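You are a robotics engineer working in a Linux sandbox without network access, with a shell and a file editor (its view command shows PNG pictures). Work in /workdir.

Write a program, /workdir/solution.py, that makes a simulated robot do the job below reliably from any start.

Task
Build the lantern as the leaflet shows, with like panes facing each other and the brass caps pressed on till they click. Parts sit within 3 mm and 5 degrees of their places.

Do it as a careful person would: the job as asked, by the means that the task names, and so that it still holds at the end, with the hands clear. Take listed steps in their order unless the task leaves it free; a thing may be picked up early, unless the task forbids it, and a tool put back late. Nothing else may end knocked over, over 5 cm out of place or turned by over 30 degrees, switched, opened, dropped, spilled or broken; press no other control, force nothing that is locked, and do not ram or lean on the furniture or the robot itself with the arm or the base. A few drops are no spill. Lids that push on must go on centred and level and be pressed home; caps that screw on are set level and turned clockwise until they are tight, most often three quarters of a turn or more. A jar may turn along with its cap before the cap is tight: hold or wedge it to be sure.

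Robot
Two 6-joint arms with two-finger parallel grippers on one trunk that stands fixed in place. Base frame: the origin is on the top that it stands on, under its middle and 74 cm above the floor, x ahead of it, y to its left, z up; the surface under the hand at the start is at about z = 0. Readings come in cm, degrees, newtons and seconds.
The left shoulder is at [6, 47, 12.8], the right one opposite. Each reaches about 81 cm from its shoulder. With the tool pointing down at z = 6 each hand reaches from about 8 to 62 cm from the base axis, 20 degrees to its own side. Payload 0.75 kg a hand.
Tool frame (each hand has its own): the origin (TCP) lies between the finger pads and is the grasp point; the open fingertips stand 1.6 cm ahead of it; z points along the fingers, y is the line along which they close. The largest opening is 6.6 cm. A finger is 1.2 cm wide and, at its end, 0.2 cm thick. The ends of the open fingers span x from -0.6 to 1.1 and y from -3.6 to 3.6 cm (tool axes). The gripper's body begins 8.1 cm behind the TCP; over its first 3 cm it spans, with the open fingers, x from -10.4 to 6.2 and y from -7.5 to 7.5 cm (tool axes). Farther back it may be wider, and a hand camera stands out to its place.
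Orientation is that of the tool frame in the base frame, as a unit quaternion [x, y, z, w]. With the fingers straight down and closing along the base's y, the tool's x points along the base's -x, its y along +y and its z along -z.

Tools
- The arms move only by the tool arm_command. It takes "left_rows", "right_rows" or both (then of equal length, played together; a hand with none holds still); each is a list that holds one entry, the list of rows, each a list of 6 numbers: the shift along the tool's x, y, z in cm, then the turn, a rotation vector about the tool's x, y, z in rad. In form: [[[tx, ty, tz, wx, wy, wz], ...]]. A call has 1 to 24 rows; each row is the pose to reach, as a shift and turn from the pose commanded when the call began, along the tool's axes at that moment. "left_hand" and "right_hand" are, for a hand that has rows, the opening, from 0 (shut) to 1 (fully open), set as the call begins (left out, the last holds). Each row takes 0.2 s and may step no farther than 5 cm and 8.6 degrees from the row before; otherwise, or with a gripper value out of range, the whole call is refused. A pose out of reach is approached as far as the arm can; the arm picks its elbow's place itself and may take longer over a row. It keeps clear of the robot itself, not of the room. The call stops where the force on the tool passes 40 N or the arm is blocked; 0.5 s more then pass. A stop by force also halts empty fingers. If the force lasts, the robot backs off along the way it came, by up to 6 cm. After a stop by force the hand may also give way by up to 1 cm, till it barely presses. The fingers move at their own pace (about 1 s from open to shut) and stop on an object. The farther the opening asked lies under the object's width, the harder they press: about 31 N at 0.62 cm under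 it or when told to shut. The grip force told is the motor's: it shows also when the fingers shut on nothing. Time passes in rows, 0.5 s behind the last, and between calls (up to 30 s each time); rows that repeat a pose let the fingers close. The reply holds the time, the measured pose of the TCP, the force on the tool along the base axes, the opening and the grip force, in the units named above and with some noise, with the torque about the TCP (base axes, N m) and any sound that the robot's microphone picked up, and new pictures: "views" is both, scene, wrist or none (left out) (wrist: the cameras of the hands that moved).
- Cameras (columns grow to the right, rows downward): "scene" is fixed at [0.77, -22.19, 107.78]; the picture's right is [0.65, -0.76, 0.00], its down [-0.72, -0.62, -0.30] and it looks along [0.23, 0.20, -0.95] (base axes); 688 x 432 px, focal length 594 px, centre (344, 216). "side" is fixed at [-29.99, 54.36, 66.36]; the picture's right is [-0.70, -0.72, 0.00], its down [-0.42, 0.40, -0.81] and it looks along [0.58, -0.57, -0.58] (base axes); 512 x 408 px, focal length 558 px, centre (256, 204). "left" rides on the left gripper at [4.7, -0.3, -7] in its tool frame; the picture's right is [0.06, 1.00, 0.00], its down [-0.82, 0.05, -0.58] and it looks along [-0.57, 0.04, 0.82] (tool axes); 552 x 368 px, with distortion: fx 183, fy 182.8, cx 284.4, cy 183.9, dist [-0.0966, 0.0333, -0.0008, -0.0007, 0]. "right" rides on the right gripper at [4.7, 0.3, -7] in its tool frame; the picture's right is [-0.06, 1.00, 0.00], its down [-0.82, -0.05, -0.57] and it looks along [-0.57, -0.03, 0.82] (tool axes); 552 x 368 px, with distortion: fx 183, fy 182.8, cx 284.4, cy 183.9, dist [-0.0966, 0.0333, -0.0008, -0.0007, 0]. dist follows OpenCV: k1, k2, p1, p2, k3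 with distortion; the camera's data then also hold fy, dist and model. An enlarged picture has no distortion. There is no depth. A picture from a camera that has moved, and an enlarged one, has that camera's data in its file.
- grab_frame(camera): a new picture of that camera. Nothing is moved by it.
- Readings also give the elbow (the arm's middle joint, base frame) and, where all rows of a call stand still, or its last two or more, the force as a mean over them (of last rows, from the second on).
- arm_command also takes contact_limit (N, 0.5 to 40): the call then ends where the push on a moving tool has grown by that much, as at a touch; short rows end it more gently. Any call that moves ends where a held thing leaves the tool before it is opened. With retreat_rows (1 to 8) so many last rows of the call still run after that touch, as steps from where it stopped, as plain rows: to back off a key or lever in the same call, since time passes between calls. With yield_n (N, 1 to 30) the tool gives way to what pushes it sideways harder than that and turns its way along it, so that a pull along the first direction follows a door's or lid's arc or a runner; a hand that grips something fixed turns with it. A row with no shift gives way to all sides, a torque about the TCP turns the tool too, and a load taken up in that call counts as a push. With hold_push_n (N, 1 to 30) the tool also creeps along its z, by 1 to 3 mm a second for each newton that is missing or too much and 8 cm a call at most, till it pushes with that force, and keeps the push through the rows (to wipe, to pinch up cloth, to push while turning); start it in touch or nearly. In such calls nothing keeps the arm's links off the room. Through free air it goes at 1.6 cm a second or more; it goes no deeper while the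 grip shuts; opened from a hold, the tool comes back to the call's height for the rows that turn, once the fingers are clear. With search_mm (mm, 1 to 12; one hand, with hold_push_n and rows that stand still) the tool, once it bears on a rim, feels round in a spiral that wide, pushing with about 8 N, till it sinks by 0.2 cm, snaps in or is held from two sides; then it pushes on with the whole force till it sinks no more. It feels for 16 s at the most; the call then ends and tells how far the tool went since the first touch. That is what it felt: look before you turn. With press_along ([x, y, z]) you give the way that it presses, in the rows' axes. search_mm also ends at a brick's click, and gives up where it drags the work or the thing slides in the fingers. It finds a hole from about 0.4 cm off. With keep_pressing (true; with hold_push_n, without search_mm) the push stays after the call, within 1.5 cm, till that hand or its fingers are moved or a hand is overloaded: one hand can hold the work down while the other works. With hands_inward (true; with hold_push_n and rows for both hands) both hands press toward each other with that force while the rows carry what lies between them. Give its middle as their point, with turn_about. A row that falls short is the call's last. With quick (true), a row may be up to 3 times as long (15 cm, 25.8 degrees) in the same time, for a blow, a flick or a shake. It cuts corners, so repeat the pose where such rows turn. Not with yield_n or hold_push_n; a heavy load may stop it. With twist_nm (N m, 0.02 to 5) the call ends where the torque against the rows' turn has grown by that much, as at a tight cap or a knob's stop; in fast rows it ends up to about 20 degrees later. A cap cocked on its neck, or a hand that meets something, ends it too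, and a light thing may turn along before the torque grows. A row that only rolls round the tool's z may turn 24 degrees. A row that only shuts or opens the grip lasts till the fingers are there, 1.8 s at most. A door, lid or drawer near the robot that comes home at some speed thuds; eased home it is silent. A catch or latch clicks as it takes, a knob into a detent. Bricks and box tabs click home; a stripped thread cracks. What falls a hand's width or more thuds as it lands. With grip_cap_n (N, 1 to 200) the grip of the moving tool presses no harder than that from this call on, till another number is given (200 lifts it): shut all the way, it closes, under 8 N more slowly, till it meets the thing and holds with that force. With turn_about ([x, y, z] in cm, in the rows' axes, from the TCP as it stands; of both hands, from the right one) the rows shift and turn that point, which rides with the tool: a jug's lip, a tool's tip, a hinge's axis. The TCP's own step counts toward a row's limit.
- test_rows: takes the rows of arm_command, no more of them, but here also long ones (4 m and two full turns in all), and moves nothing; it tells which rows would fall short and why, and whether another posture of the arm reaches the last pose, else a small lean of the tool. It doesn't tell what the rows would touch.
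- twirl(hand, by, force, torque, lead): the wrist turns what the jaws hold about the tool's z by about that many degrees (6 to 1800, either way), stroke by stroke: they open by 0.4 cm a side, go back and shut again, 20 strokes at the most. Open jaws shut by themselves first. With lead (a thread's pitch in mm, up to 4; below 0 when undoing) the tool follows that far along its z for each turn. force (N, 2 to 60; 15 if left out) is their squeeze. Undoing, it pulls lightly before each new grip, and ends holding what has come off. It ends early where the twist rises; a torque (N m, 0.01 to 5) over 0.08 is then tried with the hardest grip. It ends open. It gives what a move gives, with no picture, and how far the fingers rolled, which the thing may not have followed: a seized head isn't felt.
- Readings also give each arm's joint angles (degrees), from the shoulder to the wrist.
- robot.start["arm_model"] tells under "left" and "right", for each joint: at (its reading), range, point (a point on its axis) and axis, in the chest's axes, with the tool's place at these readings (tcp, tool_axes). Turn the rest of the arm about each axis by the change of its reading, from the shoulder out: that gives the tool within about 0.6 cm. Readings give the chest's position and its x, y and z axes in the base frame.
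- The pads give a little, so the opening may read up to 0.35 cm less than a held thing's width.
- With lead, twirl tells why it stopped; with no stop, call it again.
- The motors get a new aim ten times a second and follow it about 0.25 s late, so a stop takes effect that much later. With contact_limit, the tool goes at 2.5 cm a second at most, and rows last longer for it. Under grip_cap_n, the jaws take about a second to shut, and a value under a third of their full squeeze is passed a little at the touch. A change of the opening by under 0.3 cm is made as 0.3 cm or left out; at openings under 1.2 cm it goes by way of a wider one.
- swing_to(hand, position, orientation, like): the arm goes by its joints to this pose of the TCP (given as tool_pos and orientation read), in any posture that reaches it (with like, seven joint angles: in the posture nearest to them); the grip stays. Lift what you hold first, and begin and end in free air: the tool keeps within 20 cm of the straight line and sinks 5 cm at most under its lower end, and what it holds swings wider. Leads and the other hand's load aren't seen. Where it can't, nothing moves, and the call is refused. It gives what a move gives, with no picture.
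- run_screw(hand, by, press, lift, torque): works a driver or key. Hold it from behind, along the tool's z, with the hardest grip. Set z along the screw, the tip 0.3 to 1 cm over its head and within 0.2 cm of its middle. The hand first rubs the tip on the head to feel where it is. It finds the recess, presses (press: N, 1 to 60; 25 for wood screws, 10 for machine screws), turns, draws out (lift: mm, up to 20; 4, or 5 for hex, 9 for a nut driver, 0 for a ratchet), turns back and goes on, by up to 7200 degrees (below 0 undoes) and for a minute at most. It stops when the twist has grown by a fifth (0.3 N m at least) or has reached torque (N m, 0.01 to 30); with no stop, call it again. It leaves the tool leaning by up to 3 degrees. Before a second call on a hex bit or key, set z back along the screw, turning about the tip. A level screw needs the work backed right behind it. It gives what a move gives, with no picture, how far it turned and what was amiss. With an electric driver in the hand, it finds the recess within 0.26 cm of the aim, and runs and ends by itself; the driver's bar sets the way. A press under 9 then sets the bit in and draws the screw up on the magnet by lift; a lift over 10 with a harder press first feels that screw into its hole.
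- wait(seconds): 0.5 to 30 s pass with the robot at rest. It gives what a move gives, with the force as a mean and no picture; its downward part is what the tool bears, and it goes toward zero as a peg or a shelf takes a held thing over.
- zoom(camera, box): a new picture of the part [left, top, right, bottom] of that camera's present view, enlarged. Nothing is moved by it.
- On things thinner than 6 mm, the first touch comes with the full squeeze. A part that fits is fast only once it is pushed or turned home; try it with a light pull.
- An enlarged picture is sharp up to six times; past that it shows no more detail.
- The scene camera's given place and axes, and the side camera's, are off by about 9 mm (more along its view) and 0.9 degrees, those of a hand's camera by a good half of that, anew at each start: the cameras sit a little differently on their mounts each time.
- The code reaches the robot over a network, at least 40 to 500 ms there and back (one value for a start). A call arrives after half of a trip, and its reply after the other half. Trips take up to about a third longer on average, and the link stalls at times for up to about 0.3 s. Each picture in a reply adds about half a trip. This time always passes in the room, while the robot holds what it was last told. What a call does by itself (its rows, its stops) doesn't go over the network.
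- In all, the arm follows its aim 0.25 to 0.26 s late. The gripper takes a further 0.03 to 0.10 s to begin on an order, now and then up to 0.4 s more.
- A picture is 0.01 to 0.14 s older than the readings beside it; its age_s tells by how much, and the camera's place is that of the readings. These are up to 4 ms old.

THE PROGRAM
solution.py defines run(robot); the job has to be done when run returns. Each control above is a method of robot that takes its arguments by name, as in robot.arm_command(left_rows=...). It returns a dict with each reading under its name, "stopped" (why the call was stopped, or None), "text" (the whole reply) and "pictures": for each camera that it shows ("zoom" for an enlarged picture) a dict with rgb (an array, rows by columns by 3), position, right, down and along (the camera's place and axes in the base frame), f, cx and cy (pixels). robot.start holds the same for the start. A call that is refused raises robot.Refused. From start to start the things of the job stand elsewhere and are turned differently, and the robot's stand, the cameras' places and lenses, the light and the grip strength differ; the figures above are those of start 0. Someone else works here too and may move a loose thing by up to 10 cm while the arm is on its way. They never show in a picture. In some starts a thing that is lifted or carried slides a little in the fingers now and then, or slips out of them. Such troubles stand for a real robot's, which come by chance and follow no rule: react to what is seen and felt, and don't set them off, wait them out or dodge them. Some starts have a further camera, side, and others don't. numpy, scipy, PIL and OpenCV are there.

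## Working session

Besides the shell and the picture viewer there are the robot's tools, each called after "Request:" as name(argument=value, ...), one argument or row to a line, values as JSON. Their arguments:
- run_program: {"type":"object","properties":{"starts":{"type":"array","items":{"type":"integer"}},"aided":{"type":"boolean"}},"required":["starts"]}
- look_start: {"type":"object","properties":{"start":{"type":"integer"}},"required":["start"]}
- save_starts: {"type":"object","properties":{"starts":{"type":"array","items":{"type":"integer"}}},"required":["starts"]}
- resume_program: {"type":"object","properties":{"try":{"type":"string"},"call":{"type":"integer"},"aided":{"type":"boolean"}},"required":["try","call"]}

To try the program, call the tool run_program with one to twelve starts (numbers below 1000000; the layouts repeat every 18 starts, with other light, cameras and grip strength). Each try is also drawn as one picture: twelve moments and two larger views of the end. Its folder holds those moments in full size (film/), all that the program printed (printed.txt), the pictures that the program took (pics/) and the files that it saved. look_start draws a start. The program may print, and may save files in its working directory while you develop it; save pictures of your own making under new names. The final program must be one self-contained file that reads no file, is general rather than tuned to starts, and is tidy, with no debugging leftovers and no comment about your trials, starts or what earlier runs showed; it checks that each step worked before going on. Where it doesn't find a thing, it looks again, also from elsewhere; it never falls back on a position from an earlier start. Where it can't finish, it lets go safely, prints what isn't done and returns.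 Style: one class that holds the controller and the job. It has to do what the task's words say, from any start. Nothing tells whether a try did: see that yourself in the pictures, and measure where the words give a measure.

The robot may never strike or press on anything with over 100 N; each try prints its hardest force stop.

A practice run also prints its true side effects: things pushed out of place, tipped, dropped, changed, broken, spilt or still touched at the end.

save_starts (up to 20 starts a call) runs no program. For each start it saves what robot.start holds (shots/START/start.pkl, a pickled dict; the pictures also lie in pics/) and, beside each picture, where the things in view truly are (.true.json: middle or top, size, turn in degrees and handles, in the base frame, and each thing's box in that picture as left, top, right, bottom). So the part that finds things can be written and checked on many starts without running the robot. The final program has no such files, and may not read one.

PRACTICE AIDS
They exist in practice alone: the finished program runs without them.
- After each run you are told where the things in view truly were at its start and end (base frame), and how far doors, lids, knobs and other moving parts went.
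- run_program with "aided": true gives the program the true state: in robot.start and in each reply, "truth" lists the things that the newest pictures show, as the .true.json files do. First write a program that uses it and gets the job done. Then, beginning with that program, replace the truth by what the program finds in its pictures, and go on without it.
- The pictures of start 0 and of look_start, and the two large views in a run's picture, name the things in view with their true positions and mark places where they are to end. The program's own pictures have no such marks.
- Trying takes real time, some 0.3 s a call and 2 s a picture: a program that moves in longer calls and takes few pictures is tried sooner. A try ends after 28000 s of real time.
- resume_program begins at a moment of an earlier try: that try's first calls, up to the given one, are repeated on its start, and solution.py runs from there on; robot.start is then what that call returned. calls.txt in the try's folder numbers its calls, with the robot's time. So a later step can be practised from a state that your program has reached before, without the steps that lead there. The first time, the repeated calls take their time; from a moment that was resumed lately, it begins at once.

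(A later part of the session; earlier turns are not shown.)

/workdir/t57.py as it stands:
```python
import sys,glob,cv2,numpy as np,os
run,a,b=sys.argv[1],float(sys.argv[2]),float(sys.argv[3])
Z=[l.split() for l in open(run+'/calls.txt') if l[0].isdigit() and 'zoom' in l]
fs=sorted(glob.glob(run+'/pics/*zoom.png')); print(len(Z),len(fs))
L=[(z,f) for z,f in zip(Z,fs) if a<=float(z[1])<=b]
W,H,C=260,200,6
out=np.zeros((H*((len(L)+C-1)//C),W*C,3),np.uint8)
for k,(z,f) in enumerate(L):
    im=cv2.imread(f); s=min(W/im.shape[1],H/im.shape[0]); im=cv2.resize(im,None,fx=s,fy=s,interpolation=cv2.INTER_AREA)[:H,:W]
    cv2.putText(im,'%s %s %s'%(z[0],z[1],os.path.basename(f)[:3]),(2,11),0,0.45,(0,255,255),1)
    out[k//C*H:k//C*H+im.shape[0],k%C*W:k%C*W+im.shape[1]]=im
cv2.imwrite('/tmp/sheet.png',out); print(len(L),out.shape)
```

Request:
run_program(
  starts=[328,329,330,331,332,333,335,337,338,340,341,342],
)

```text
start 328: the program ran to its end; ended at 1296 s after 600 calls; force stops 0; side effects: none; picture: runs/052_start328/film.png
truly, at the start (base frame, cm): battery candle middle [28.6, 13.2, 4.4], turned 110.0 degrees; grooved post middle [37.0, 33.0, 8.8], turned -90.0 degrees; grooved post middle [37.0, 26.5, 8.8], turned -90.0 degrees; grooved post middle [37.0, 20.0, 8.8], turned -90.0 degrees; grooved post middle [37.0, 13.5, 8.8], turned -90.0 degrees; orange resin pane middle [36.0, -19.5, 6.6], turned 0.0 degrees; teal resin pane middle [36.0, -25.7, 6.6], turned 0.0 degrees; orange resin pane middle [36.0, -31.9, 6.6], turned 0.0 degrees; teal resin pane middle [36.0, -38.1, 6.6], turned 0.0 degrees; lantern top frame middle [23.0, 25.0, 3.0], turned -90.0 degrees; lantern lid middle [19.4, -29.5, 3.5], turned -6.0 degrees; brass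 cap middle [39.8, -3.5, 2.4], turned -162.0 degrees; brass cap middle [12.6, -27.1, 1.0], turned -61.0 degrees; brass cap middle [26.7, -40.1, 2.4], turned 89.0 degrees; brass cap middle [44.5, -41.8, 1.0], turned 26.0 degrees; lantern base middle [28.5, -3.0, 2.9], turned -90.0 degrees
truly, at the end (base frame, cm): battery candle middle [28.5, -3.0, 5.5], turned -86.0 degrees; grooved post middle [23.5, 2.0, 9.8], turned -90.0 degrees; grooved post middle [33.5, 2.0, 9.8], turned 180.0 degrees; grooved post middle [33.5, -8.0, 9.8], turned 90.0 degrees; grooved post middle [23.5, -8.0, 9.8], turned 0.0 degrees; orange resin pane middle [28.4, 2.0, 9.4], turned 0.0 degrees; teal resin pane middle [33.5, -3.0, 9.4], turned 90.0 degrees; orange resin pane middle [28.5, -7.9, 9.4], turned 0.0 degrees; teal resin pane middle [23.5, -3.1, 9.4], turned 90.0 degrees; lantern top frame middle [28.5, -3.0, 15.4], turned 90.0 degrees; lantern lid middle [28.5, -2.9, 17.4], turned -127.0 degrees; brass cap middle [23.5, -8.0, 17.1], turned 128.0 degrees; brass cap middle [33.5, 2.0, 17.1], turned -164.0 degrees; brass cap middle [23.5, 2.0, 17.1], turned -178.0 degrees; brass cap middle [33.5, -8.0, 17.1], turned -153.0 degrees; red t-shirt middle [56.8, 37.7, 3.1], its own corners (two of the hem, then the upper outer ends) [[64.5, 38.4, 0.1], [57.3, 37.4, 0.1], [51.7, 47.8, 0.1], [62.2, 30.2, 0.1]], the middle of its top edge [48.3, 40.1, 0.5], 20% lying open
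The cap is no longer where it was seen.
The cap is not in its place yet.
The lantern is built.

start 329: the program ran to its end; ended at 877 s after 447 calls; force stops 0; side effects: none; picture: runs/052_start329/film.png
truly, at the start (base frame, cm): battery candle middle [8.0, -6.5, 2.0], turned -95.0 degrees; grooved post middle [37.0, 33.0, 8.8], turned -90.0 degrees; grooved post middle [37.0, 26.5, 8.8], turned -90.0 degrees; grooved post middle [37.0, 20.0, 8.8], turned -90.0 degrees; grooved post middle [37.0, 13.5, 8.8], turned -90.0 degrees; orange resin pane middle [36.0, -19.5, 6.6], turned 0.0 degrees; teal resin pane middle [36.0, -25.7, 6.6], turned 0.0 degrees; orange resin pane middle [36.0, -31.9, 6.6], turned 0.0 degrees; teal resin pane middle [36.0, -38.1, 6.6], turned 0.0 degrees; lantern top frame middle [23.0, 25.0, 3.0], turned -90.0 degrees; lantern lid middle [12.0, -26.9, 2.9], turned -174.0 degrees; brass cap middle [29.5, 11.5, 2.4], turned -91.0 degrees; brass cap middle [23.2, -26.8, 2.4], turned 150.0 degrees; brass cap middle [39.0, 4.0, 2.4], turned -52.0 degrees; brass cap middle [18.2, -5.8, 2.5], turned -21.0 degrees; lantern base middle [28.5, -3.0, 2.9], turned -90.0 degrees
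truly, at the end (base frame, cm): battery candle middle [19.6, -22.1, 3.4], turned -89.0 degrees; grooved post middle [37.0, 33.0, 8.8], turned -90.0 degrees; grooved post middle [37.0, 26.5, 8.8], turned -90.0 degrees; grooved post middle [37.0, 20.0, 8.8], turned -90.0 degrees; grooved post middle [37.0, 13.5, 8.8], turned -90.0 degrees; orange resin pane middle [36.0, -19.5, 6.6], turned 0.0 degrees; teal resin pane middle [36.0, -25.7, 6.6], turned 0.0 degrees; orange resin pane middle [36.0, -31.9, 6.6], turned 0.0 degrees; teal resin pane middle [36.0, -38.1, 6.6], turned 0.0 degrees; lantern top frame middle [23.0, 25.0, 3.0], turned -90.0 degrees; lantern lid middle [12.1, -26.9, 2.9], turned -174.0 degrees; brass cap middle [29.5, 11.5, 2.4], turned -91.0 degrees; brass cap middle [23.2, -26.8, 2.4], turned 150.0 degrees; brass cap middle [39.0, 4.0, 2.4], turned -52.0 degrees; brass cap middle [18.2, -5.8, 2.5], turned -21.0 degrees; red t-shirt middle [56.7, 37.7, 3.1], its own corners (two of the hem, then the upper outer ends) [[64.5, 38.4, 0.1], [57.3, 37.4, 0.1], [51.6, 47.8, 0.1], [62.1, 30.2, 0.1]], the middle of its top edge [48.3, 40.1, 0.5], 20% lying open
The candle is no longer where it was seen.
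The candle is not in its place yet.
The candle is no longer where it was seen.
The candle is not in its place yet.
The candle is not in its place yet.
The candle is not in its place yet.
The candle is not in its place yet.
The candle is not in its place yet.
Not done: set the candle in the base, stand the posts, slide in the panes, lay the top frame on, press the caps on, put the lid on.

start 330: the program ran to its end; ended at 1199 s after 693 calls; force stops 0; side effects: none; picture: runs/052_start330/film.png
truly, at the start (base frame, cm): battery candle middle [28.3, 6.3, 4.4], turned 30.0 degrees; grooved post middle [42.0, 28.0, 8.8], turned -90.0 degrees; grooved post middle [42.0, 21.5, 8.8], turned -90.0 degrees; grooved post middle [42.0, 15.0, 8.8], turned -90.0 degrees; grooved post middle [42.0, 8.5, 8.8], turned -90.0 degrees; orange resin pane middle [41.0, -24.5, 6.6], turned 0.0 degrees; teal resin pane middle [41.0, -30.7, 6.6], turned 0.0 degrees; orange resin pane middle [41.0, -36.9, 6.6], turned 0.0 degrees; teal resin pane middle [41.0, -43.1, 6.6], turned 0.0 degrees; lantern top frame middle [28.0, 20.0, 3.0], turned -90.0 degrees; lantern lid middle [28.9, -39.8, 3.5], turned -56.0 degrees; brass cap middle [47.6, -39.4, 2.4], turned -97.0 degrees; brass cap middle [17.4, -5.2, 1.0], turned -121.0 degrees; brass cap middle [44.4, -5.0, 2.4], turned 99.0 degrees; brass cap middle [23.0, -13.3, 2.4], turned 17.0 degrees; lantern base middle [33.5, -8.0, 2.9], turned -90.0 degrees
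truly, at the end (base frame, cm): battery candle middle [33.5, -8.0, 5.5], turned 137.0 degrees; grooved post middle [38.5, -13.0, 9.8], turned 90.0 degrees; grooved post middle [28.5, -3.0, 9.8], turned -90.0 degrees; grooved post middle [38.5, -3.0, 9.8], turned -180.0 degrees; grooved post middle [28.5, -13.0, 9.8], turned 0.0 degrees; orange resin pane middle [33.5, -3.0, 9.4], turned 0.0 degrees; teal resin pane middle [38.5, -8.0, 9.4], turned 90.0 degrees; orange resin pane middle [33.6, -13.0, 9.4], turned 0.0 degrees; teal resin pane middle [28.6, -8.0, 9.4], turned 90.0 degrees; lantern top frame middle [33.5, -8.0, 15.4], turned 90.0 degrees; lantern lid middle [33.5, -8.1, 17.4], turned -116.0 degrees; brass cap middle [28.6, -13.0, 17.1], turned 106.0 degrees; brass cap middle [28.5, -3.0, 17.1], turned -171.0 degrees; brass cap middle [38.5, -13.0, 17.1], turned -79.0 degrees; brass cap middle [38.5, -3.0, 17.1], turned 39.0 degrees; red t-shirt middle [61.7, 32.7, 3.1], its own corners (two of the hem, then the upper outer ends) [[69.5, 33.4, 0.1], [62.3, 32.4, 0.1], [56.7, 42.8, 0.1], [67.1, 25.2, 0.1]], the middle of its top edge [53.3, 35.1, 0.5], 20% lying open
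The lantern is built.

start 331: the program ran to its end; ended at 1322 s after 640 calls; force stops 0; side effects: none; picture: runs/052_start331/film.png
truly, at the start (base frame, cm): battery candle middle [9.8, -0.8, 3.0], turned 45.0 degrees; grooved post middle [37.0, 28.0, 8.8], turned -90.0 degrees; grooved post middle [37.0, 21.5, 8.8], turned -90.0 degrees; grooved post middle [37.0, 15.0, 8.8], turned -90.0 degrees; grooved post middle [37.0, 8.5, 8.8], turned -90.0 degrees; orange resin pane middle [36.0, -24.5, 6.6], turned 0.0 degrees; teal resin pane middle [36.0, -30.7, 6.6], turned 0.0 degrees; orange resin pane middle [36.0, -36.9, 6.6], turned 0.0 degrees; teal resin pane middle [36.0, -43.1, 6.6], turned 0.0 degrees; lantern top frame middle [23.0, 20.0, 3.0], turned -90.0 degrees; lantern lid middle [38.9, -49.7, 3.0], turned 168.0 degrees; brass cap middle [39.1, -20.9, 2.4], turned 59.0 degrees; brass cap middle [17.6, -33.6, 2.4], turned 125.0 degrees; brass cap middle [9.7, -30.3, 1.0], turned 112.0 degrees; brass cap middle [11.2, -35.4, 1.0], turned 148.0 degrees; lantern base middle [28.5, -8.0, 2.9], turned -90.0 degrees
truly, at the end (base frame, cm): battery candle middle [28.5, -8.0, 5.5], turned 105.0 degrees; grooved post middle [23.5, -13.0, 9.8], turned 1.0 degrees; grooved post middle [23.5, -3.0, 9.8], turned -90.0 degrees; grooved post middle [33.5, -3.0, 9.8], turned 180.0 degrees; grooved post middle [33.5, -13.0, 9.8], turned 90.0 degrees; orange resin pane middle [28.5, -3.0, 9.4], turned 0.0 degrees; teal resin pane middle [33.5, -8.1, 9.4], turned 90.0 degrees; orange resin pane middle [28.5, -13.0, 9.4], turned 0.0 degrees; teal resin pane middle [23.5, -8.0, 9.4], turned 90.0 degrees; lantern top frame middle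 [28.5, -8.0, 15.4], turned 90.0 degrees; lantern lid middle [28.5, -8.0, 17.4], turned -67.0 degrees; brass cap middle [23.5, -13.0, 17.1], turned 174.0 degrees; brass cap middle [33.5, -13.0, 17.1], turned 71.0 degrees; brass cap middle [23.5, -3.0, 17.1], turned -27.0 degrees; brass cap middle [33.5, -3.0, 17.1], turned -43.0 degrees; teal pen blank middle [60.5, 54.0, 1.0], turned 90.0 degrees
The cap is not in its place yet.
The lantern is built.

start 332: the program ran to its end; ended at 1049 s after 540 calls; force stops 0; side effects: none; picture: runs/052_start332/film.png
truly, at the start (base frame, cm): battery candle middle [14.2, -16.1, 4.4], turned -111.0 degrees; grooved post middle [37.0, 28.0, 8.8], turned -90.0 degrees; grooved post middle [37.0, 21.5, 8.8], turned -90.0 degrees; grooved post middle [37.0, 15.0, 8.8], turned -90.0 degrees; grooved post middle [37.0, 8.5, 8.8], turned -90.0 degrees; orange resin pane middle [36.0, -24.5, 6.6], turned 0.0 degrees; teal resin pane middle [36.0, -30.7, 6.6], turned 0.0 degrees; orange resin pane middle [36.0, -36.9, 6.6], turned 0.0 degrees; teal resin pane middle [36.0, -43.1, 6.6], turned 0.0 degrees; lantern top frame middle [23.0, 20.0, 3.0], turned -90.0 degrees; lantern lid middle [11.8, -33.3, 2.9], turned -169.0 degrees; brass cap middle [45.6, -36.3, 1.0], turned 120.0 degrees; brass cap middle [29.0, -32.7, 2.4], turned -44.0 degrees; brass cap middle [29.4, 10.7, 2.4], turned -47.0 degrees; brass cap middle [17.9, -9.8, 2.4], turned -1.0 degrees; lantern base middle [28.5, -8.0, 2.9], turned -90.0 degrees
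truly, at the end (base frame, cm): battery candle middle [28.5, -7.9, 5.5], turned -109.0 degrees; grooved post middle [23.5, -13.0, 9.8], turned 0.0 degrees; grooved post middle [23.5, -3.0, 9.8], turned -90.0 degrees; grooved post middle [33.5, -3.0, 9.8], turned 180.0 degrees; grooved post middle [33.5, -13.0, 9.8], turned 90.0 degrees; orange resin pane middle [28.5, -3.0, 9.4], turned 0.0 degrees; teal resin pane middle [33.5, -8.0, 9.4], turned 90.0 degrees; orange resin pane middle [28.5, -13.0, 9.4], turned 0.0 degrees; teal resin pane middle [23.5, -8.0, 9.4], turned 90.0 degrees; lantern top frame middle [28.5, -7.9, 15.4], turned 90.0 degrees; lantern lid middle [28.6, -7.9, 17.4], turned 73.0 degrees; brass cap middle [33.5, -13.0, 17.1], turned -73.0 degrees; brass cap middle [23.5, -13.0, 17.1], turned 164.0 degrees; brass cap middle [23.5, -3.0, 17.1], turned -47.0 degrees; brass cap middle [33.5, -3.0, 17.1], turned 91.0 degrees; red t-shirt middle [56.8, 32.7, 3.1], its own corners (two of the hem, then the upper outer ends) [[64.5, 33.4, 0.1], [57.3, 32.4, 0.1], [51.7, 42.8, 0.1], [62.2, 25.2, 0.1]], the middle of its top edge [48.3, 35.1, 0.5], 20% lying open
The lantern is built.

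start 333: the program ran to its end; ended at 1063 s after 614 calls; force stops 0; side effects: none; picture: runs/052_start333/film.png
truly, at the start (base frame, cm): battery candle middle [10.1, 3.4, 3.0], turned -50.0 degrees; grooved post middle [37.0, 33.0, 8.8], turned -90.0 degrees; grooved post middle [37.0, 26.5, 8.8], turned -90.0 degrees; grooved post middle [37.0, 20.0, 8.8], turned -90.0 degrees; grooved post middle [37.0, 13.5, 8.8], turned -90.0 degrees; orange resin pane middle [36.0, -19.5, 6.6], turned 0.0 degrees; teal resin pane middle [36.0, -25.7, 6.6], turned 0.0 degrees; orange resin pane middle [36.0, -31.9, 6.6], turned 0.0 degrees; teal resin pane middle [36.0, -38.1, 6.6], turned 0.0 degrees; lantern top frame middle [23.0, 25.0, 3.0], turned -90.0 degrees; lantern lid middle [24.5, -37.9, 3.5], turned -144.0 degrees; brass cap middle [22.0, -22.6, 2.4], turned 14.0 degrees; brass cap middle [12.2, -17.5, 1.0], turned -13.0 degrees; brass cap middle [18.0, -0.9, 2.4], turned 6.0 degrees; brass cap middle [36.2, -44.8, 1.0], turned 125.0 degrees; lantern base middle [28.5, -3.0, 2.9], turned -90.0 degrees
truly, at the end (base frame, cm): battery candle middle [28.5, -3.0, 5.5], turned -31.0 degrees; grooved post middle [23.5, 2.0, 9.8], turned -90.0 degrees; grooved post middle [33.5, 2.0, 9.8], turned 179.0 degrees; grooved post middle [33.5, -8.0, 9.8], turned 91.0 degrees; grooved post middle [23.5, -8.0, 9.8], turned 0.0 degrees; orange resin pane middle [28.5, 2.0, 9.4], turned 0.0 degrees; teal resin pane middle [33.5, -3.0, 9.4], turned 90.0 degrees; orange resin pane middle [28.5, -8.0, 9.4], turned 0.0 degrees; teal resin pane middle [23.4, -3.0, 9.4], turned 90.0 degrees; lantern top frame middle [28.5, -2.9, 15.4], turned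 90.0 degrees; lantern lid middle [28.5, -2.8, 17.4], turned 62.0 degrees; brass cap middle [33.5, -8.0, 17.1], turned 46.0 degrees; brass cap middle [23.5, -8.0, 17.1], turned -154.0 degrees; brass cap middle [33.5, 2.0, 17.1], turned -18.0 degrees; brass cap middle [23.5, 2.0, 17.1], turned 52.0 degrees; red t-shirt middle [56.8, 37.7, 3.1], its own corners (two of the hem, then the upper outer ends) [[64.5, 38.4, 0.1], [57.3, 37.4, 0.1], [51.7, 47.8, 0.1], [62.2, 30.2, 0.1]], the middle of its top edge [48.3, 40.1, 0.5], 20% lying open
The lantern is built.

start 335: the program ran to its end; ended at 1056 s after 547 calls; force stops 0; side effects: none; picture: runs/052_start335/film.png
truly, at the start (base frame, cm): battery candle middle [21.6, -2.1, 4.4], turned -149.0 degrees; grooved post middle [42.0, 33.0, 8.8], turned -90.0 degrees; grooved post middle [42.0, 26.5, 8.8], turned -90.0 degrees; grooved post middle [42.0, 20.0, 8.8], turned -90.0 degrees; grooved post middle [42.0, 13.5, 8.8], turned -90.0 degrees; orange resin pane middle [41.0, -19.5, 6.6], turned 0.0 degrees; teal resin pane middle [41.0, -25.7, 6.6], turned 0.0 degrees; orange resin pane middle [41.0, -31.9, 6.6], turned 0.0 degrees; teal resin pane middle [41.0, -38.1, 6.6], turned 0.0 degrees; lantern top frame middle [28.0, 25.0, 3.0], turned -90.0 degrees; lantern lid middle [13.6, -14.6, 2.1], turned 97.0 degrees; brass cap middle [45.7, -45.0, 1.0], turned -135.0 degrees; brass cap middle [33.8, -30.6, 2.4], turned 173.0 degrees; brass cap middle [36.3, -13.1, 2.5], turned -127.0 degrees; brass cap middle [49.5, -32.0, 1.0], turned -111.0 degrees; lantern base middle [33.5, -3.0, 2.9], turned -90.0 degrees
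truly, at the end (base frame, cm): battery candle middle [33.5, -3.0, 5.5], turned -118.0 degrees; grooved post middle [28.5, 2.0, 9.8], turned -90.0 degrees; grooved post middle [38.5, -8.0, 9.8], turned 89.0 degrees; grooved post middle [28.5, -8.0, 9.8], turned 1.0 degrees; grooved post middle [38.5, 2.0, 9.8], turned 180.0 degrees; orange resin pane middle [33.5, 2.0, 9.4], turned 0.0 degrees; teal resin pane middle [38.6, -3.0, 9.4], turned 90.0 degrees; orange resin pane middle [33.5, -8.0, 9.4], turned 0.0 degrees; teal resin pane middle [28.5, -3.0, 9.4], turned 90.0 degrees; lantern top frame middle [33.5, -2.9, 15.4], turned 90.0 degrees; lantern lid middle [33.5, -2.8, 17.4], turned -84.0 degrees; brass cap middle [38.5, -8.0, 17.1], turned 52.0 degrees; brass cap middle [28.5, -8.0, 17.1], turned -169.0 degrees; brass cap middle [38.5, 2.0, 17.1], turned 175.0 degrees; brass cap middle [28.5, 2.0, 17.1], turned 90.0 degrees; red t-shirt middle [61.8, 37.7, 3.1], its own corners (two of the hem, then the upper outer ends) [[69.5, 38.4, 0.1], [62.3, 37.4, 0.1], [56.7, 47.8, 0.1], [67.2, 30.2, 0.1]], the middle of its top edge [53.3, 40.1, 0.5], 20% lying open
The lantern is built.

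start 337: the program ran to its end; ended at 1107 s after 631 calls; force stops 0; side effects: none; picture: runs/052_start337/film.png
truly, at the start (base frame, cm): battery candle middle [15.1, -7.8, 3.0], turned -64.0 degrees; grooved post middle [42.0, 28.0, 8.8], turned -90.0 degrees; grooved post middle [42.0, 21.5, 8.8], turned -90.0 degrees; grooved post middle [42.0, 15.0, 8.8], turned -90.0 degrees; grooved post middle [42.0, 8.5, 8.8], turned -90.0 degrees; orange resin pane middle [41.0, -24.5, 6.6], turned 0.0 degrees; teal resin pane middle [41.0, -30.7, 6.6], turned 0.0 degrees; orange resin pane middle [41.0, -36.9, 6.6], turned 0.0 degrees; teal resin pane middle [41.0, -43.1, 6.6], turned 0.0 degrees; lantern top frame middle [28.0, 20.0, 3.0], turned -90.0 degrees; lantern lid middle [26.1, -43.4, 3.5], turned -106.0 degrees; brass cap middle [26.3, 4.7, 2.4], turned 80.0 degrees; brass cap middle [23.7, -6.6, 2.5], turned -40.0 degrees; brass cap middle [13.5, -32.0, 0.9], turned 86.0 degrees; brass cap middle [50.0, -44.5, 1.0], turned -168.0 degrees; lantern base middle [33.5, -8.0, 2.9], turned -90.0 degrees
truly, at the end (base frame, cm): battery candle middle [33.4, -8.0, 5.5], turned -45.0 degrees; grooved post middle [38.5, -13.0, 9.8], turned 89.0 degrees; grooved post middle [28.5, -13.0, 9.8], turned 0.0 degrees; grooved post middle [28.5, -3.0, 9.8], turned -89.0 degrees; grooved post middle [38.5, -3.0, 9.8], turned 180.0 degrees; orange resin pane middle [33.4, -2.9, 9.4], turned 0.0 degrees; teal resin pane middle [38.5, -8.0, 9.4], turned 90.0 degrees; orange resin pane middle [33.5, -13.0, 9.4], turned 0.0 degrees; teal resin pane middle [28.5, -7.9, 9.4], turned 90.0 degrees; lantern top frame middle [33.5, -7.9, 15.4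], turned 90.0 degrees; lantern lid middle [33.5, -7.9, 17.4], turned 133.0 degrees; brass cap middle [28.5, -3.0, 17.1], turned 172.0 degrees; brass cap middle [28.5, -13.0, 17.1], turned 127.0 degrees; brass cap middle [38.5, -3.0, 17.1], turned 117.0 degrees; brass cap middle [38.5, -13.0, 17.1], turned -138.0 degrees; red t-shirt middle [61.8, 32.7, 3.1], its own corners (two of the hem, then the upper outer ends) [[69.5, 33.4, 0.1], [62.3, 32.4, 0.1], [56.7, 42.8, 0.1], [67.2, 25.2, 0.1]], the middle of its top edge [53.3, 35.1, 0.5], 20% lying open
The lid has slipped out of the fingers.
The lid is not in its place yet.
The lantern is built.

start 338: the program ran to its end; ended at 1213 s after 596 calls; force stops 0; side effects: none; picture: runs/052_start338/film.png
truly, at the start (base frame, cm): battery candle middle [19.7, -5.1, 3.0], turned -178.0 degrees; grooved post middle [47.0, 33.0, 8.8], turned -90.0 degrees; grooved post middle [47.0, 26.5, 8.8], turned -90.0 degrees; grooved post middle [47.0, 20.0, 8.8], turned -90.0 degrees; grooved post middle [47.0, 13.5, 8.8], turned -90.0 degrees; orange resin pane middle [46.0, -19.5, 6.6], turned 0.0 degrees; teal resin pane middle [46.0, -25.7, 6.6], turned 0.0 degrees; orange resin pane middle [46.0, -31.9, 6.6], turned 0.0 degrees; teal resin pane middle [46.0, -38.1, 6.6], turned 0.0 degrees; lantern top frame middle [33.0, 25.0, 3.0], turned -90.0 degrees; lantern lid middle [25.9, -37.1, 3.5], turned -127.0 degrees; brass cap middle [19.4, -13.0, 1.0], turned 88.0 degrees; brass cap middle [45.2, -45.4, 1.0], turned 60.0 degrees; brass cap middle [21.0, -26.2, 1.0], turned 5.0 degrees; brass cap middle [23.1, -12.0, 1.0], turned 177.0 degrees; lantern base middle [38.5, -3.0, 2.9],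 turned -90.0 degrees
truly, at the end (base frame, cm): battery candle middle [38.5, -3.0, 5.5], turned -167.0 degrees; grooved post middle [43.6, -8.0, 9.8], turned 90.0 degrees; grooved post middle [33.5, -8.0, 9.8], turned 0.0 degrees; grooved post middle [33.5, 2.0, 9.8], turned -90.0 degrees; grooved post middle [43.6, 2.0, 9.8], turned 180.0 degrees; orange resin pane middle [38.6, 2.0, 9.4], turned 0.0 degrees; teal resin pane middle [43.6, -3.0, 9.4], turned 90.0 degrees; orange resin pane middle [38.6, -8.0, 9.4], turned 0.0 degrees; teal resin pane middle [33.5, -3.0, 9.4], turned 90.0 degrees; lantern top frame middle [38.5, -3.0, 15.4], turned 90.0 degrees; lantern lid middle [38.5, -3.0, 17.4], turned -41.0 degrees; brass cap middle [43.6, 2.0, 17.1], turned 75.0 degrees; brass cap middle [33.5, -8.0, 17.1], turned -31.0 degrees; brass cap middle [33.5, 2.0, 17.1], turned -115.0 degrees; brass cap middle [43.6, -8.0, 17.1], turned -167.0 degrees; red t-shirt middle [66.8, 37.7, 3.1], its own corners (two of the hem, then the upper outer ends) [[74.5, 38.4, 0.1], [67.3, 37.4, 0.1], [61.7, 47.8, 0.1], [72.2, 30.2, 0.1]], the middle of its top edge [58.3, 40.1, 0.5], 20% lying open
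The lantern is built.

start 340: the program ran to its end; ended at 1021 s after 576 calls; force stops 0; side effects: none; picture: runs/052_start340/film.png
truly, at the start (base frame, cm): battery candle middle [30.2, -21.1, 4.4], turned -48.0 degrees; grooved post middle [47.0, 33.0, 8.8], turned -90.0 degrees; grooved post middle [47.0, 26.5, 8.8], turned -90.0 degrees; grooved post middle [47.0, 20.0, 8.8], turned -90.0 degrees; grooved post middle [47.0, 13.5, 8.8], turned -90.0 degrees; orange resin pane middle [46.0, -19.5, 6.6], turned 0.0 degrees; teal resin pane middle [46.0, -25.7, 6.6], turned 0.0 degrees; orange resin pane middle [46.0, -31.9, 6.6], turned 0.0 degrees; teal resin pane middle [46.0, -38.1, 6.6], turned 0.0 degrees; lantern top frame middle [33.0, 25.0, 3.0], turned -90.0 degrees; lantern lid middle [22.9, -37.8, 3.2], turned -103.0 degrees; brass cap middle [24.4, -20.9, 2.4], turned 78.0 degrees; brass cap middle [49.4, -48.5, 0.9], turned 1.0 degrees; brass cap middle [28.5, -3.6, 2.5], turned -45.0 degrees; brass cap middle [41.5, 10.1, 2.4], turned -42.0 degrees; lantern base middle [38.5, -3.0, 2.9], turned -90.0 degrees
truly, at the end (base frame, cm): battery candle middle [38.5, -3.0, 5.5], turned -44.0 degrees; grooved post middle [43.6, -8.0, 9.8], turned 90.0 degrees; grooved post middle [33.5, -8.0, 9.8], turned -1.0 degrees; grooved post middle [33.5, 2.0, 9.8], turned -91.0 degrees; grooved post middle [43.5, 2.0, 9.8], turned -180.0 degrees; orange resin pane middle [38.5, 2.0, 9.4], turned 0.0 degrees; teal resin pane middle [43.6, -3.0, 9.4], turned 90.0 degrees; orange resin pane middle [38.5, -8.0, 9.4], turned 0.0 degrees; teal resin pane middle [33.5, -2.9, 9.4], turned 90.0 degrees; lantern top frame middle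 [38.5, -3.0, 15.4], turned -90.0 degrees; lantern lid middle [38.4, -3.0, 17.4], turned 49.0 degrees; brass cap middle [33.5, -8.0, 17.1], turned -2.0 degrees; brass cap middle [43.6, -8.0, 17.1], turned 108.0 degrees; brass cap middle [43.5, 2.0, 17.2], turned -68.0 degrees; brass cap middle [33.5, 2.0, 17.1], turned -32.0 degrees; red t-shirt middle [66.8, 37.7, 3.1], its own corners (two of the hem, then the upper outer ends) [[74.5, 38.4, 0.1], [67.3, 37.4, 0.1], [61.7, 47.8, 0.1], [72.2, 30.2, 0.1]], the middle of its top edge [58.3, 40.1, 0.5], 20% lying open
The lantern is built.

start 341: the program ran to its end; ended at 1291 s after 724 calls; force stops 0; side effects: none; picture: runs/052_start341/film.png
truly, at the start (base frame, cm): battery candle middle [53.0, 17.0, 2.0], turned 93.0 degrees; grooved post middle [42.0, 28.0, 8.8], turned -90.0 degrees; grooved post middle [42.0, 21.5, 8.8], turned -90.0 degrees; grooved post middle [42.0, 15.0, 8.8], turned -90.0 degrees; grooved post middle [42.0, 8.5, 8.8], turned -90.0 degrees; orange resin pane middle [41.0, -24.5, 6.6], turned 0.0 degrees; teal resin pane middle [41.0, -30.7, 6.6], turned 0.0 degrees; orange resin pane middle [41.0, -36.9, 6.6], turned 0.0 degrees; teal resin pane middle [41.0, -43.1, 6.6], turned 0.0 degrees; lantern top frame middle [28.0, 20.0, 3.0], turned -90.0 degrees; lantern lid middle [23.5, -44.0, 3.5], turned 167.0 degrees; brass cap middle [47.4, -4.8, 2.4], turned 162.0 degrees; brass cap middle [28.9, 2.2, 2.5], turned 88.0 degrees; brass cap middle [18.0, -28.0, 0.9], turned -89.0 degrees; brass cap middle [44.7, -11.9, 2.4], turned 14.0 degrees; lantern base middle [33.5, -8.0, 2.9], turned -90.0 degrees
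truly, at the end (base frame, cm): battery candle middle [33.5, -7.9, 5.5], turned 139.0 degrees; grooved post middle [38.5, -13.0, 9.8], turned 90.0 degrees; grooved post middle [28.5, -3.0, 9.8], turned -90.0 degrees; grooved post middle [38.5, -3.0, 9.8], turned 180.0 degrees; grooved post middle [28.5, -13.0, 9.8], turned 0.0 degrees; orange resin pane middle [33.6, -3.0, 9.4], turned 1.0 degrees; teal resin pane middle [38.6, -7.9, 9.4], turned 90.0 degrees; orange resin pane middle [33.5, -13.0, 9.4], turned 0.0 degrees; teal resin pane middle [28.5, -8.0, 9.4], turned 90.0 degrees; lantern top frame middle [33.6, -7.9, 15.4], turned 90.0 degrees; lantern lid middle [33.6, -7.9, 17.4], turned -139.0 degrees; brass cap middle [28.5, -13.0, 17.1], turned 116.0 degrees; brass cap middle [28.5, -3.0, 17.1], turned -174.0 degrees; brass cap middle [38.5, -13.0, 17.1], turned 31.0 degrees; brass cap middle [38.5, -3.0, 17.1], turned -68.0 degrees; red t-shirt middle [61.8, 32.7, 3.1], its own corners (two of the hem, then the upper outer ends) [[69.5, 33.4, 0.1], [62.3, 32.4, 0.1], [56.7, 42.8, 0.1], [67.2, 25.2, 0.1]], the middle of its top edge [53.3, 35.1, 0.5], 20% lying open
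The cap has slipped out of the fingers.
The lantern is built.

start 342: the program ran to its end; ended at 1075 s after 597 calls; force stops 0; side effects: none; picture: runs/052_start342/film.png
truly, at the start (base frame, cm): battery candle middle [31.7, 11.2, 4.4], turned 170.0 degrees; grooved post middle [37.0, 33.0, 8.8], turned -90.0 degrees; grooved post middle [37.0, 26.5, 8.8], turned -90.0 degrees; grooved post middle [37.0, 20.0, 8.8], turned -90.0 degrees; grooved post middle [37.0, 13.5, 8.8], turned -90.0 degrees; orange resin pane middle [36.0, -19.5, 6.6], turned 0.0 degrees; teal resin pane middle [36.0, -25.7, 6.6], turned 0.0 degrees; orange resin pane middle [36.0, -31.9, 6.6], turned 0.0 degrees; teal resin pane middle [36.0, -38.1, 6.6], turned 0.0 degrees; lantern top frame middle [23.0, 25.0, 3.0], turned -90.0 degrees; lantern lid middle [26.1, -19.9, 3.5], turned -175.0 degrees; brass cap middle [22.2, -40.4, 2.4], turned -150.0 degrees; brass cap middle [41.3, -44.7, 1.0], turned 62.0 degrees; brass cap middle [39.1, 6.7, 2.4], turned 16.0 degrees; brass cap middle [40.9, -2.8, 2.4], turned 50.0 degrees; lantern base middle [28.5, -3.0, 2.9], turned -90.0 degrees
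truly, at the end (base frame, cm): battery candle middle [28.5, -3.0, 5.5], turned 171.0 degrees; grooved post middle [23.5, 2.1, 9.8], turned -90.0 degrees; grooved post middle [33.5, 2.1, 9.8], turned -180.0 degrees; grooved post middle [33.5, -7.9, 9.8], turned 90.0 degrees; grooved post middle [23.5, -7.9, 9.8], turned 1.0 degrees; orange resin pane middle [28.5, 2.2, 9.4], turned 0.0 degrees; teal resin pane middle [33.5, -2.8, 9.4], turned 90.0 degrees; orange resin pane middle [28.5, -7.9, 9.4], turned 0.0 degrees; teal resin pane middle [23.5, -2.8, 9.4], turned 90.0 degrees; lantern top frame middle [28.5, -2.8, 15.4], turned 90.0 degrees; lantern lid middle [28.5, -2.8, 17.4], turned 94.0 degrees; brass cap middle [23.5, 2.1, 17.1], turned 102.0 degrees; brass cap middle [23.5, -7.9, 17.1], turned 60.0 degrees; brass cap middle [33.5, 2.1, 17.1], turned 89.0 degrees; brass cap middle [33.5, -7.9, 17.1], turned 80.0 degrees; red t-shirt middle [56.7, 37.7, 3.1], its own corners (two of the hem, then the upper outer ends) [[64.5, 38.4, 0.1], [57.3, 37.4, 0.1], [51.6, 47.8, 0.1], [62.1, 30.2, 0.1]], the middle of its top edge [48.3, 40.1, 0.5], 20% lying open
The cap is no longer where it was seen.
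The cap is not in its place yet.
The lantern is built.
```

```bash
cd /workdir; awk '$1+0>0 && $2>140{printf "%s:%s:%s ", $1,$2,substr($4,1,1)} END{print ""}' runs/052_start329/calls.txt | cut -c1-6000; python3 t57.py runs/052_start329 150 520
```

```text
55:141.8:z 56:142.2:z 57:144.9:a 58:145.1:z 59:148.9:z 60:155.1:a 61:156.5:a 62:156.7:z 63:159.7:z 64:164.9:a 65:165.2:z 66:200.2:a 67:200.4:z 68:200.9:z 69:204.1:a 70:204.4:z 71:211.1:a 72:213.1:a 73:219.0:a 74:220.9:a 75:221.2:z 76:221.5:z 77:221.9:z 78:222.2:z 79:222.6:z 80:222.9:z 81:225.2:z 82:225.6:z 83:230.3:a 84:230.6:z 85:233.0:z 86:233.4:z 87:239.7:a 88:242.5:a 89:242.7:z 90:272.9:z 91:273.3:z 92:274.0:z 93:302.5:a 94:306.2:a 95:306.5:z 96:308.3:a 97:310.4:a 98:311.6:a 99:312.7:a 100:314.5:a 101:316.8:a 102:322.9:a 103:326.7:a 104:332.6:a 105:333.5:a 106:333.7:z 107:334.1:z 108:334.4:z 109:336.3:a 110:337.5:a 111:337.7:z 112:338.1:z 113:338.4:z 114:339.9:a 115:342.1:a 116:343.4:a 117:343.7:z 118:344.0:z 119:344.4:z 120:346.2:a 121:348.6:a 122:350.9:a 123:351.1:z 124:351.5:z 125:351.8:z 126:352.8:z 127:356.7:a 128:356.9:z 129:367.3:a 130:370.1:a 131:370.3:z 132:373.7:a 133:373.9:z 134:374.7:z 135:385.6:a 136:389.8:a 137:390.0:z 138:391.9:a 139:394.1:a 140:395.9:a 141:398.2:a 142:403.9:a 143:404.9:a 144:410.8:a 145:412.9:a 146:418.8:a 147:421.6:a 148:421.8:z 149:422.2:z 150:422.5:z 151:422.9:z 152:425.3:a 153:426.5:a 154:427.6:a 155:427.9:z 156:428.2:z 157:428.6:z 158:428.9:z 159:430.9:a 160:432.0:a 161:434.2:a 162:435.4:a 163:436.5:a 164:437.6:a 165:437.9:z 166:438.2:z 167:438.6:z 168:438.9:z 169:441.1:a 170:442.2:a 171:443.4:a 172:445.5:a 173:446.7:a 174:447.8:a 175:449.0:a 176:449.2:z 177:449.6:z 178:449.9:z 179:450.3:z 180:452.5:a 181:453.7:a 182:454.9:a 183:457.0:a 184:458.1:a 185:459.3:a 186:459.5:z 187:459.9:z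 188:460.3:z 189:460.6:z 190:463.0:a 191:464.1:a 192:465.3:a 193:466.4:a 194:468.6:a 195:469.8:a 196:470.9:a 197:472.0:a 198:472.2:z 199:472.6:z 200:473.0:z 201:473.3:z 202:475.1:a 203:476.2:a 204:477.4:a 205:478.5:a 206:480.5:a 207:481.6:a 208:482.8:a 209:483.9:a 210:484.2:z 211:484.5:z 212:484.9:z 213:485.2:z 214:487.6:a 215:488.7:a 216:489.9:a 217:491.0:a 218:493.2:a 219:494.3:a 220:502.3:a 221:506.2:a 222:510.3:a 223:510.5:z 224:510.9:z 225:511.2:z 226:513.2:a 227:514.4:a 228:514.6:z 229:515.0:z 230:515.3:z 231:517.1:a 232:519.2:a 233:520.6:a 234:520.9:z 235:521.2:z 236:521.6:z 237:523.5:a 238:525.1:a 239:527.4:a 240:527.7:z 241:534.0:a 242:534.9:a 243:535.2:z 244:544.4:a 245:546.3:a 246:546.5:z 247:548.5:a 248:550.8:a 249:551.9:a 250:553.0:a 251:554.8:a 252:557.1:a 253:562.9:a 254:564.4:a 255:570.2:a 256:572.2:a 257:578.6:a 258:578.8:z 259:579.2:z 260:580.9:a 261:582.0:a 262:582.3:z 263:582.7:z 264:584.3:a 265:585.5:a 266:587.6:a 267:588.8:a 268:590.0:a 269:591.1:a 270:591.3:z 271:591.7:z 272:593.4:a 273:594.5:a 274:596.7:a 275:597.8:a 276:599.0:a 277:600.1:a 278:600.4:z 279:600.7:z 280:602.5:a 281:603.7:a 282:604.8:a 283:605.9:a 284:608.1:a 285:609.2:a 286:610.4:a 287:610.6:z 288:611.0:z 289:613.1:a 290:615.3:a 291:616.6:a 292:617.8:a 293:618.0:z 294:618.3:z 295:620.0:a 296:621.1:a 297:622.3:a 298:623.4:a 299:625.5:a 300:626.9:a 301:628.0:a 302:628.3:z 303:628.6:z 304:630.2:a 305:632.4:a 306:633.7:a 307:640.5:a 308:642.5:a 309:648.5:a 310:648.7:z 311:649.3:z 312:649.6:z 313:651.6:a 314:652.8:a 315:653.0:z 316:653.4:z 317:655.9:a 318:657.1:a 319:659.2:a 320:660.6:a 321:660.8:z 322:661.1:z 323:662.9:a 324:664.8:a 325:667.2:a 326:667.4:z 327:673.1:a 328:673.4:z 329:685.7:a 330:690.2:a 331:690.4:z 332:692.4:a 333:694.5:a 334:696.3:a 335:698.6:a 336:704.4:a 337:706.8:a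 338:712.8:a 339:714.9:a 340:721.4:a 341:724.1:a 342:724.4:z 343:724.7:z 344:725.1:z 345:725.5:z 346:727.9:a 347:729.2:a 348:730.3:a 349:730.6:z 350:731.0:z 351:731.3:z 352:731.7:z 353:733.7:a 354:734.9:a 355:736.1:a 356:737.4:a 357:739.5:a 358:740.7:a 359:741.8:a 360:742.1:z 361:742.5:z 362:742.8:z 363:743.2:z 364:745.2:a 365:746.3:a 366:748.5:a 367:749.6:a 368:750.8:a 369:751.9:a 370:752.2:z 371:752.5:z 372:752.9:z 373:753.2:z 374:755.4:a 375:756.5:a 376:757.7:a 377:758.8:a 378:761.0:a 379:762.1:a 380:763.2:a 381:764.4:a 382:764.6:z 383:765.0:z 384:765.4:z 385:765.7:z 386:768.1:a 387:769.4:a 388:770.5:a 389:771.6:a 390:773.8:a 391:774.9:a 392:776.1:a 393:776.3:z 394:776.6:z 395:777.0:z 396:777.4:z 397:779.2:a 398:781.4:a 399:782.5:a 400:783.7:a 401:783.9:z 402:784.2:z 403:784.6:z 404:785.0:z 405:786.9:a 406:788.1:a 407:790.2:a 408:791.3:a 409:799.8:a 410:803.3:a 411:807.4:a 412:807.6:z 413:808.0:z 414:808.3:z 415:810.2:a 416:811.4:a 417:811.6:z 418:812.0:z 419:812.4:z 420:814.4:a 421:815.5:a 422:816.7:a 423:817.8:a 424:819.9:a 425:821.3:a 426:821.5:z 427:821.9:z 428:822.2:z 429:824.4:a 430:825.9:a 431:828.3:a 432:828.5:z 433:834.9:a 434:835.8:a 435:836.1:z 436:850.9:a 437:853.5:a 438:853.7:z 439:855.9:a 440:858.0:a 441:859.4:a 442:860.9:a 443:862.9:a 444:868.6:a 445:870.2:a 446:875.9:a 447:877.3:a 
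173 173
74 (2600, 1560, 3)
```

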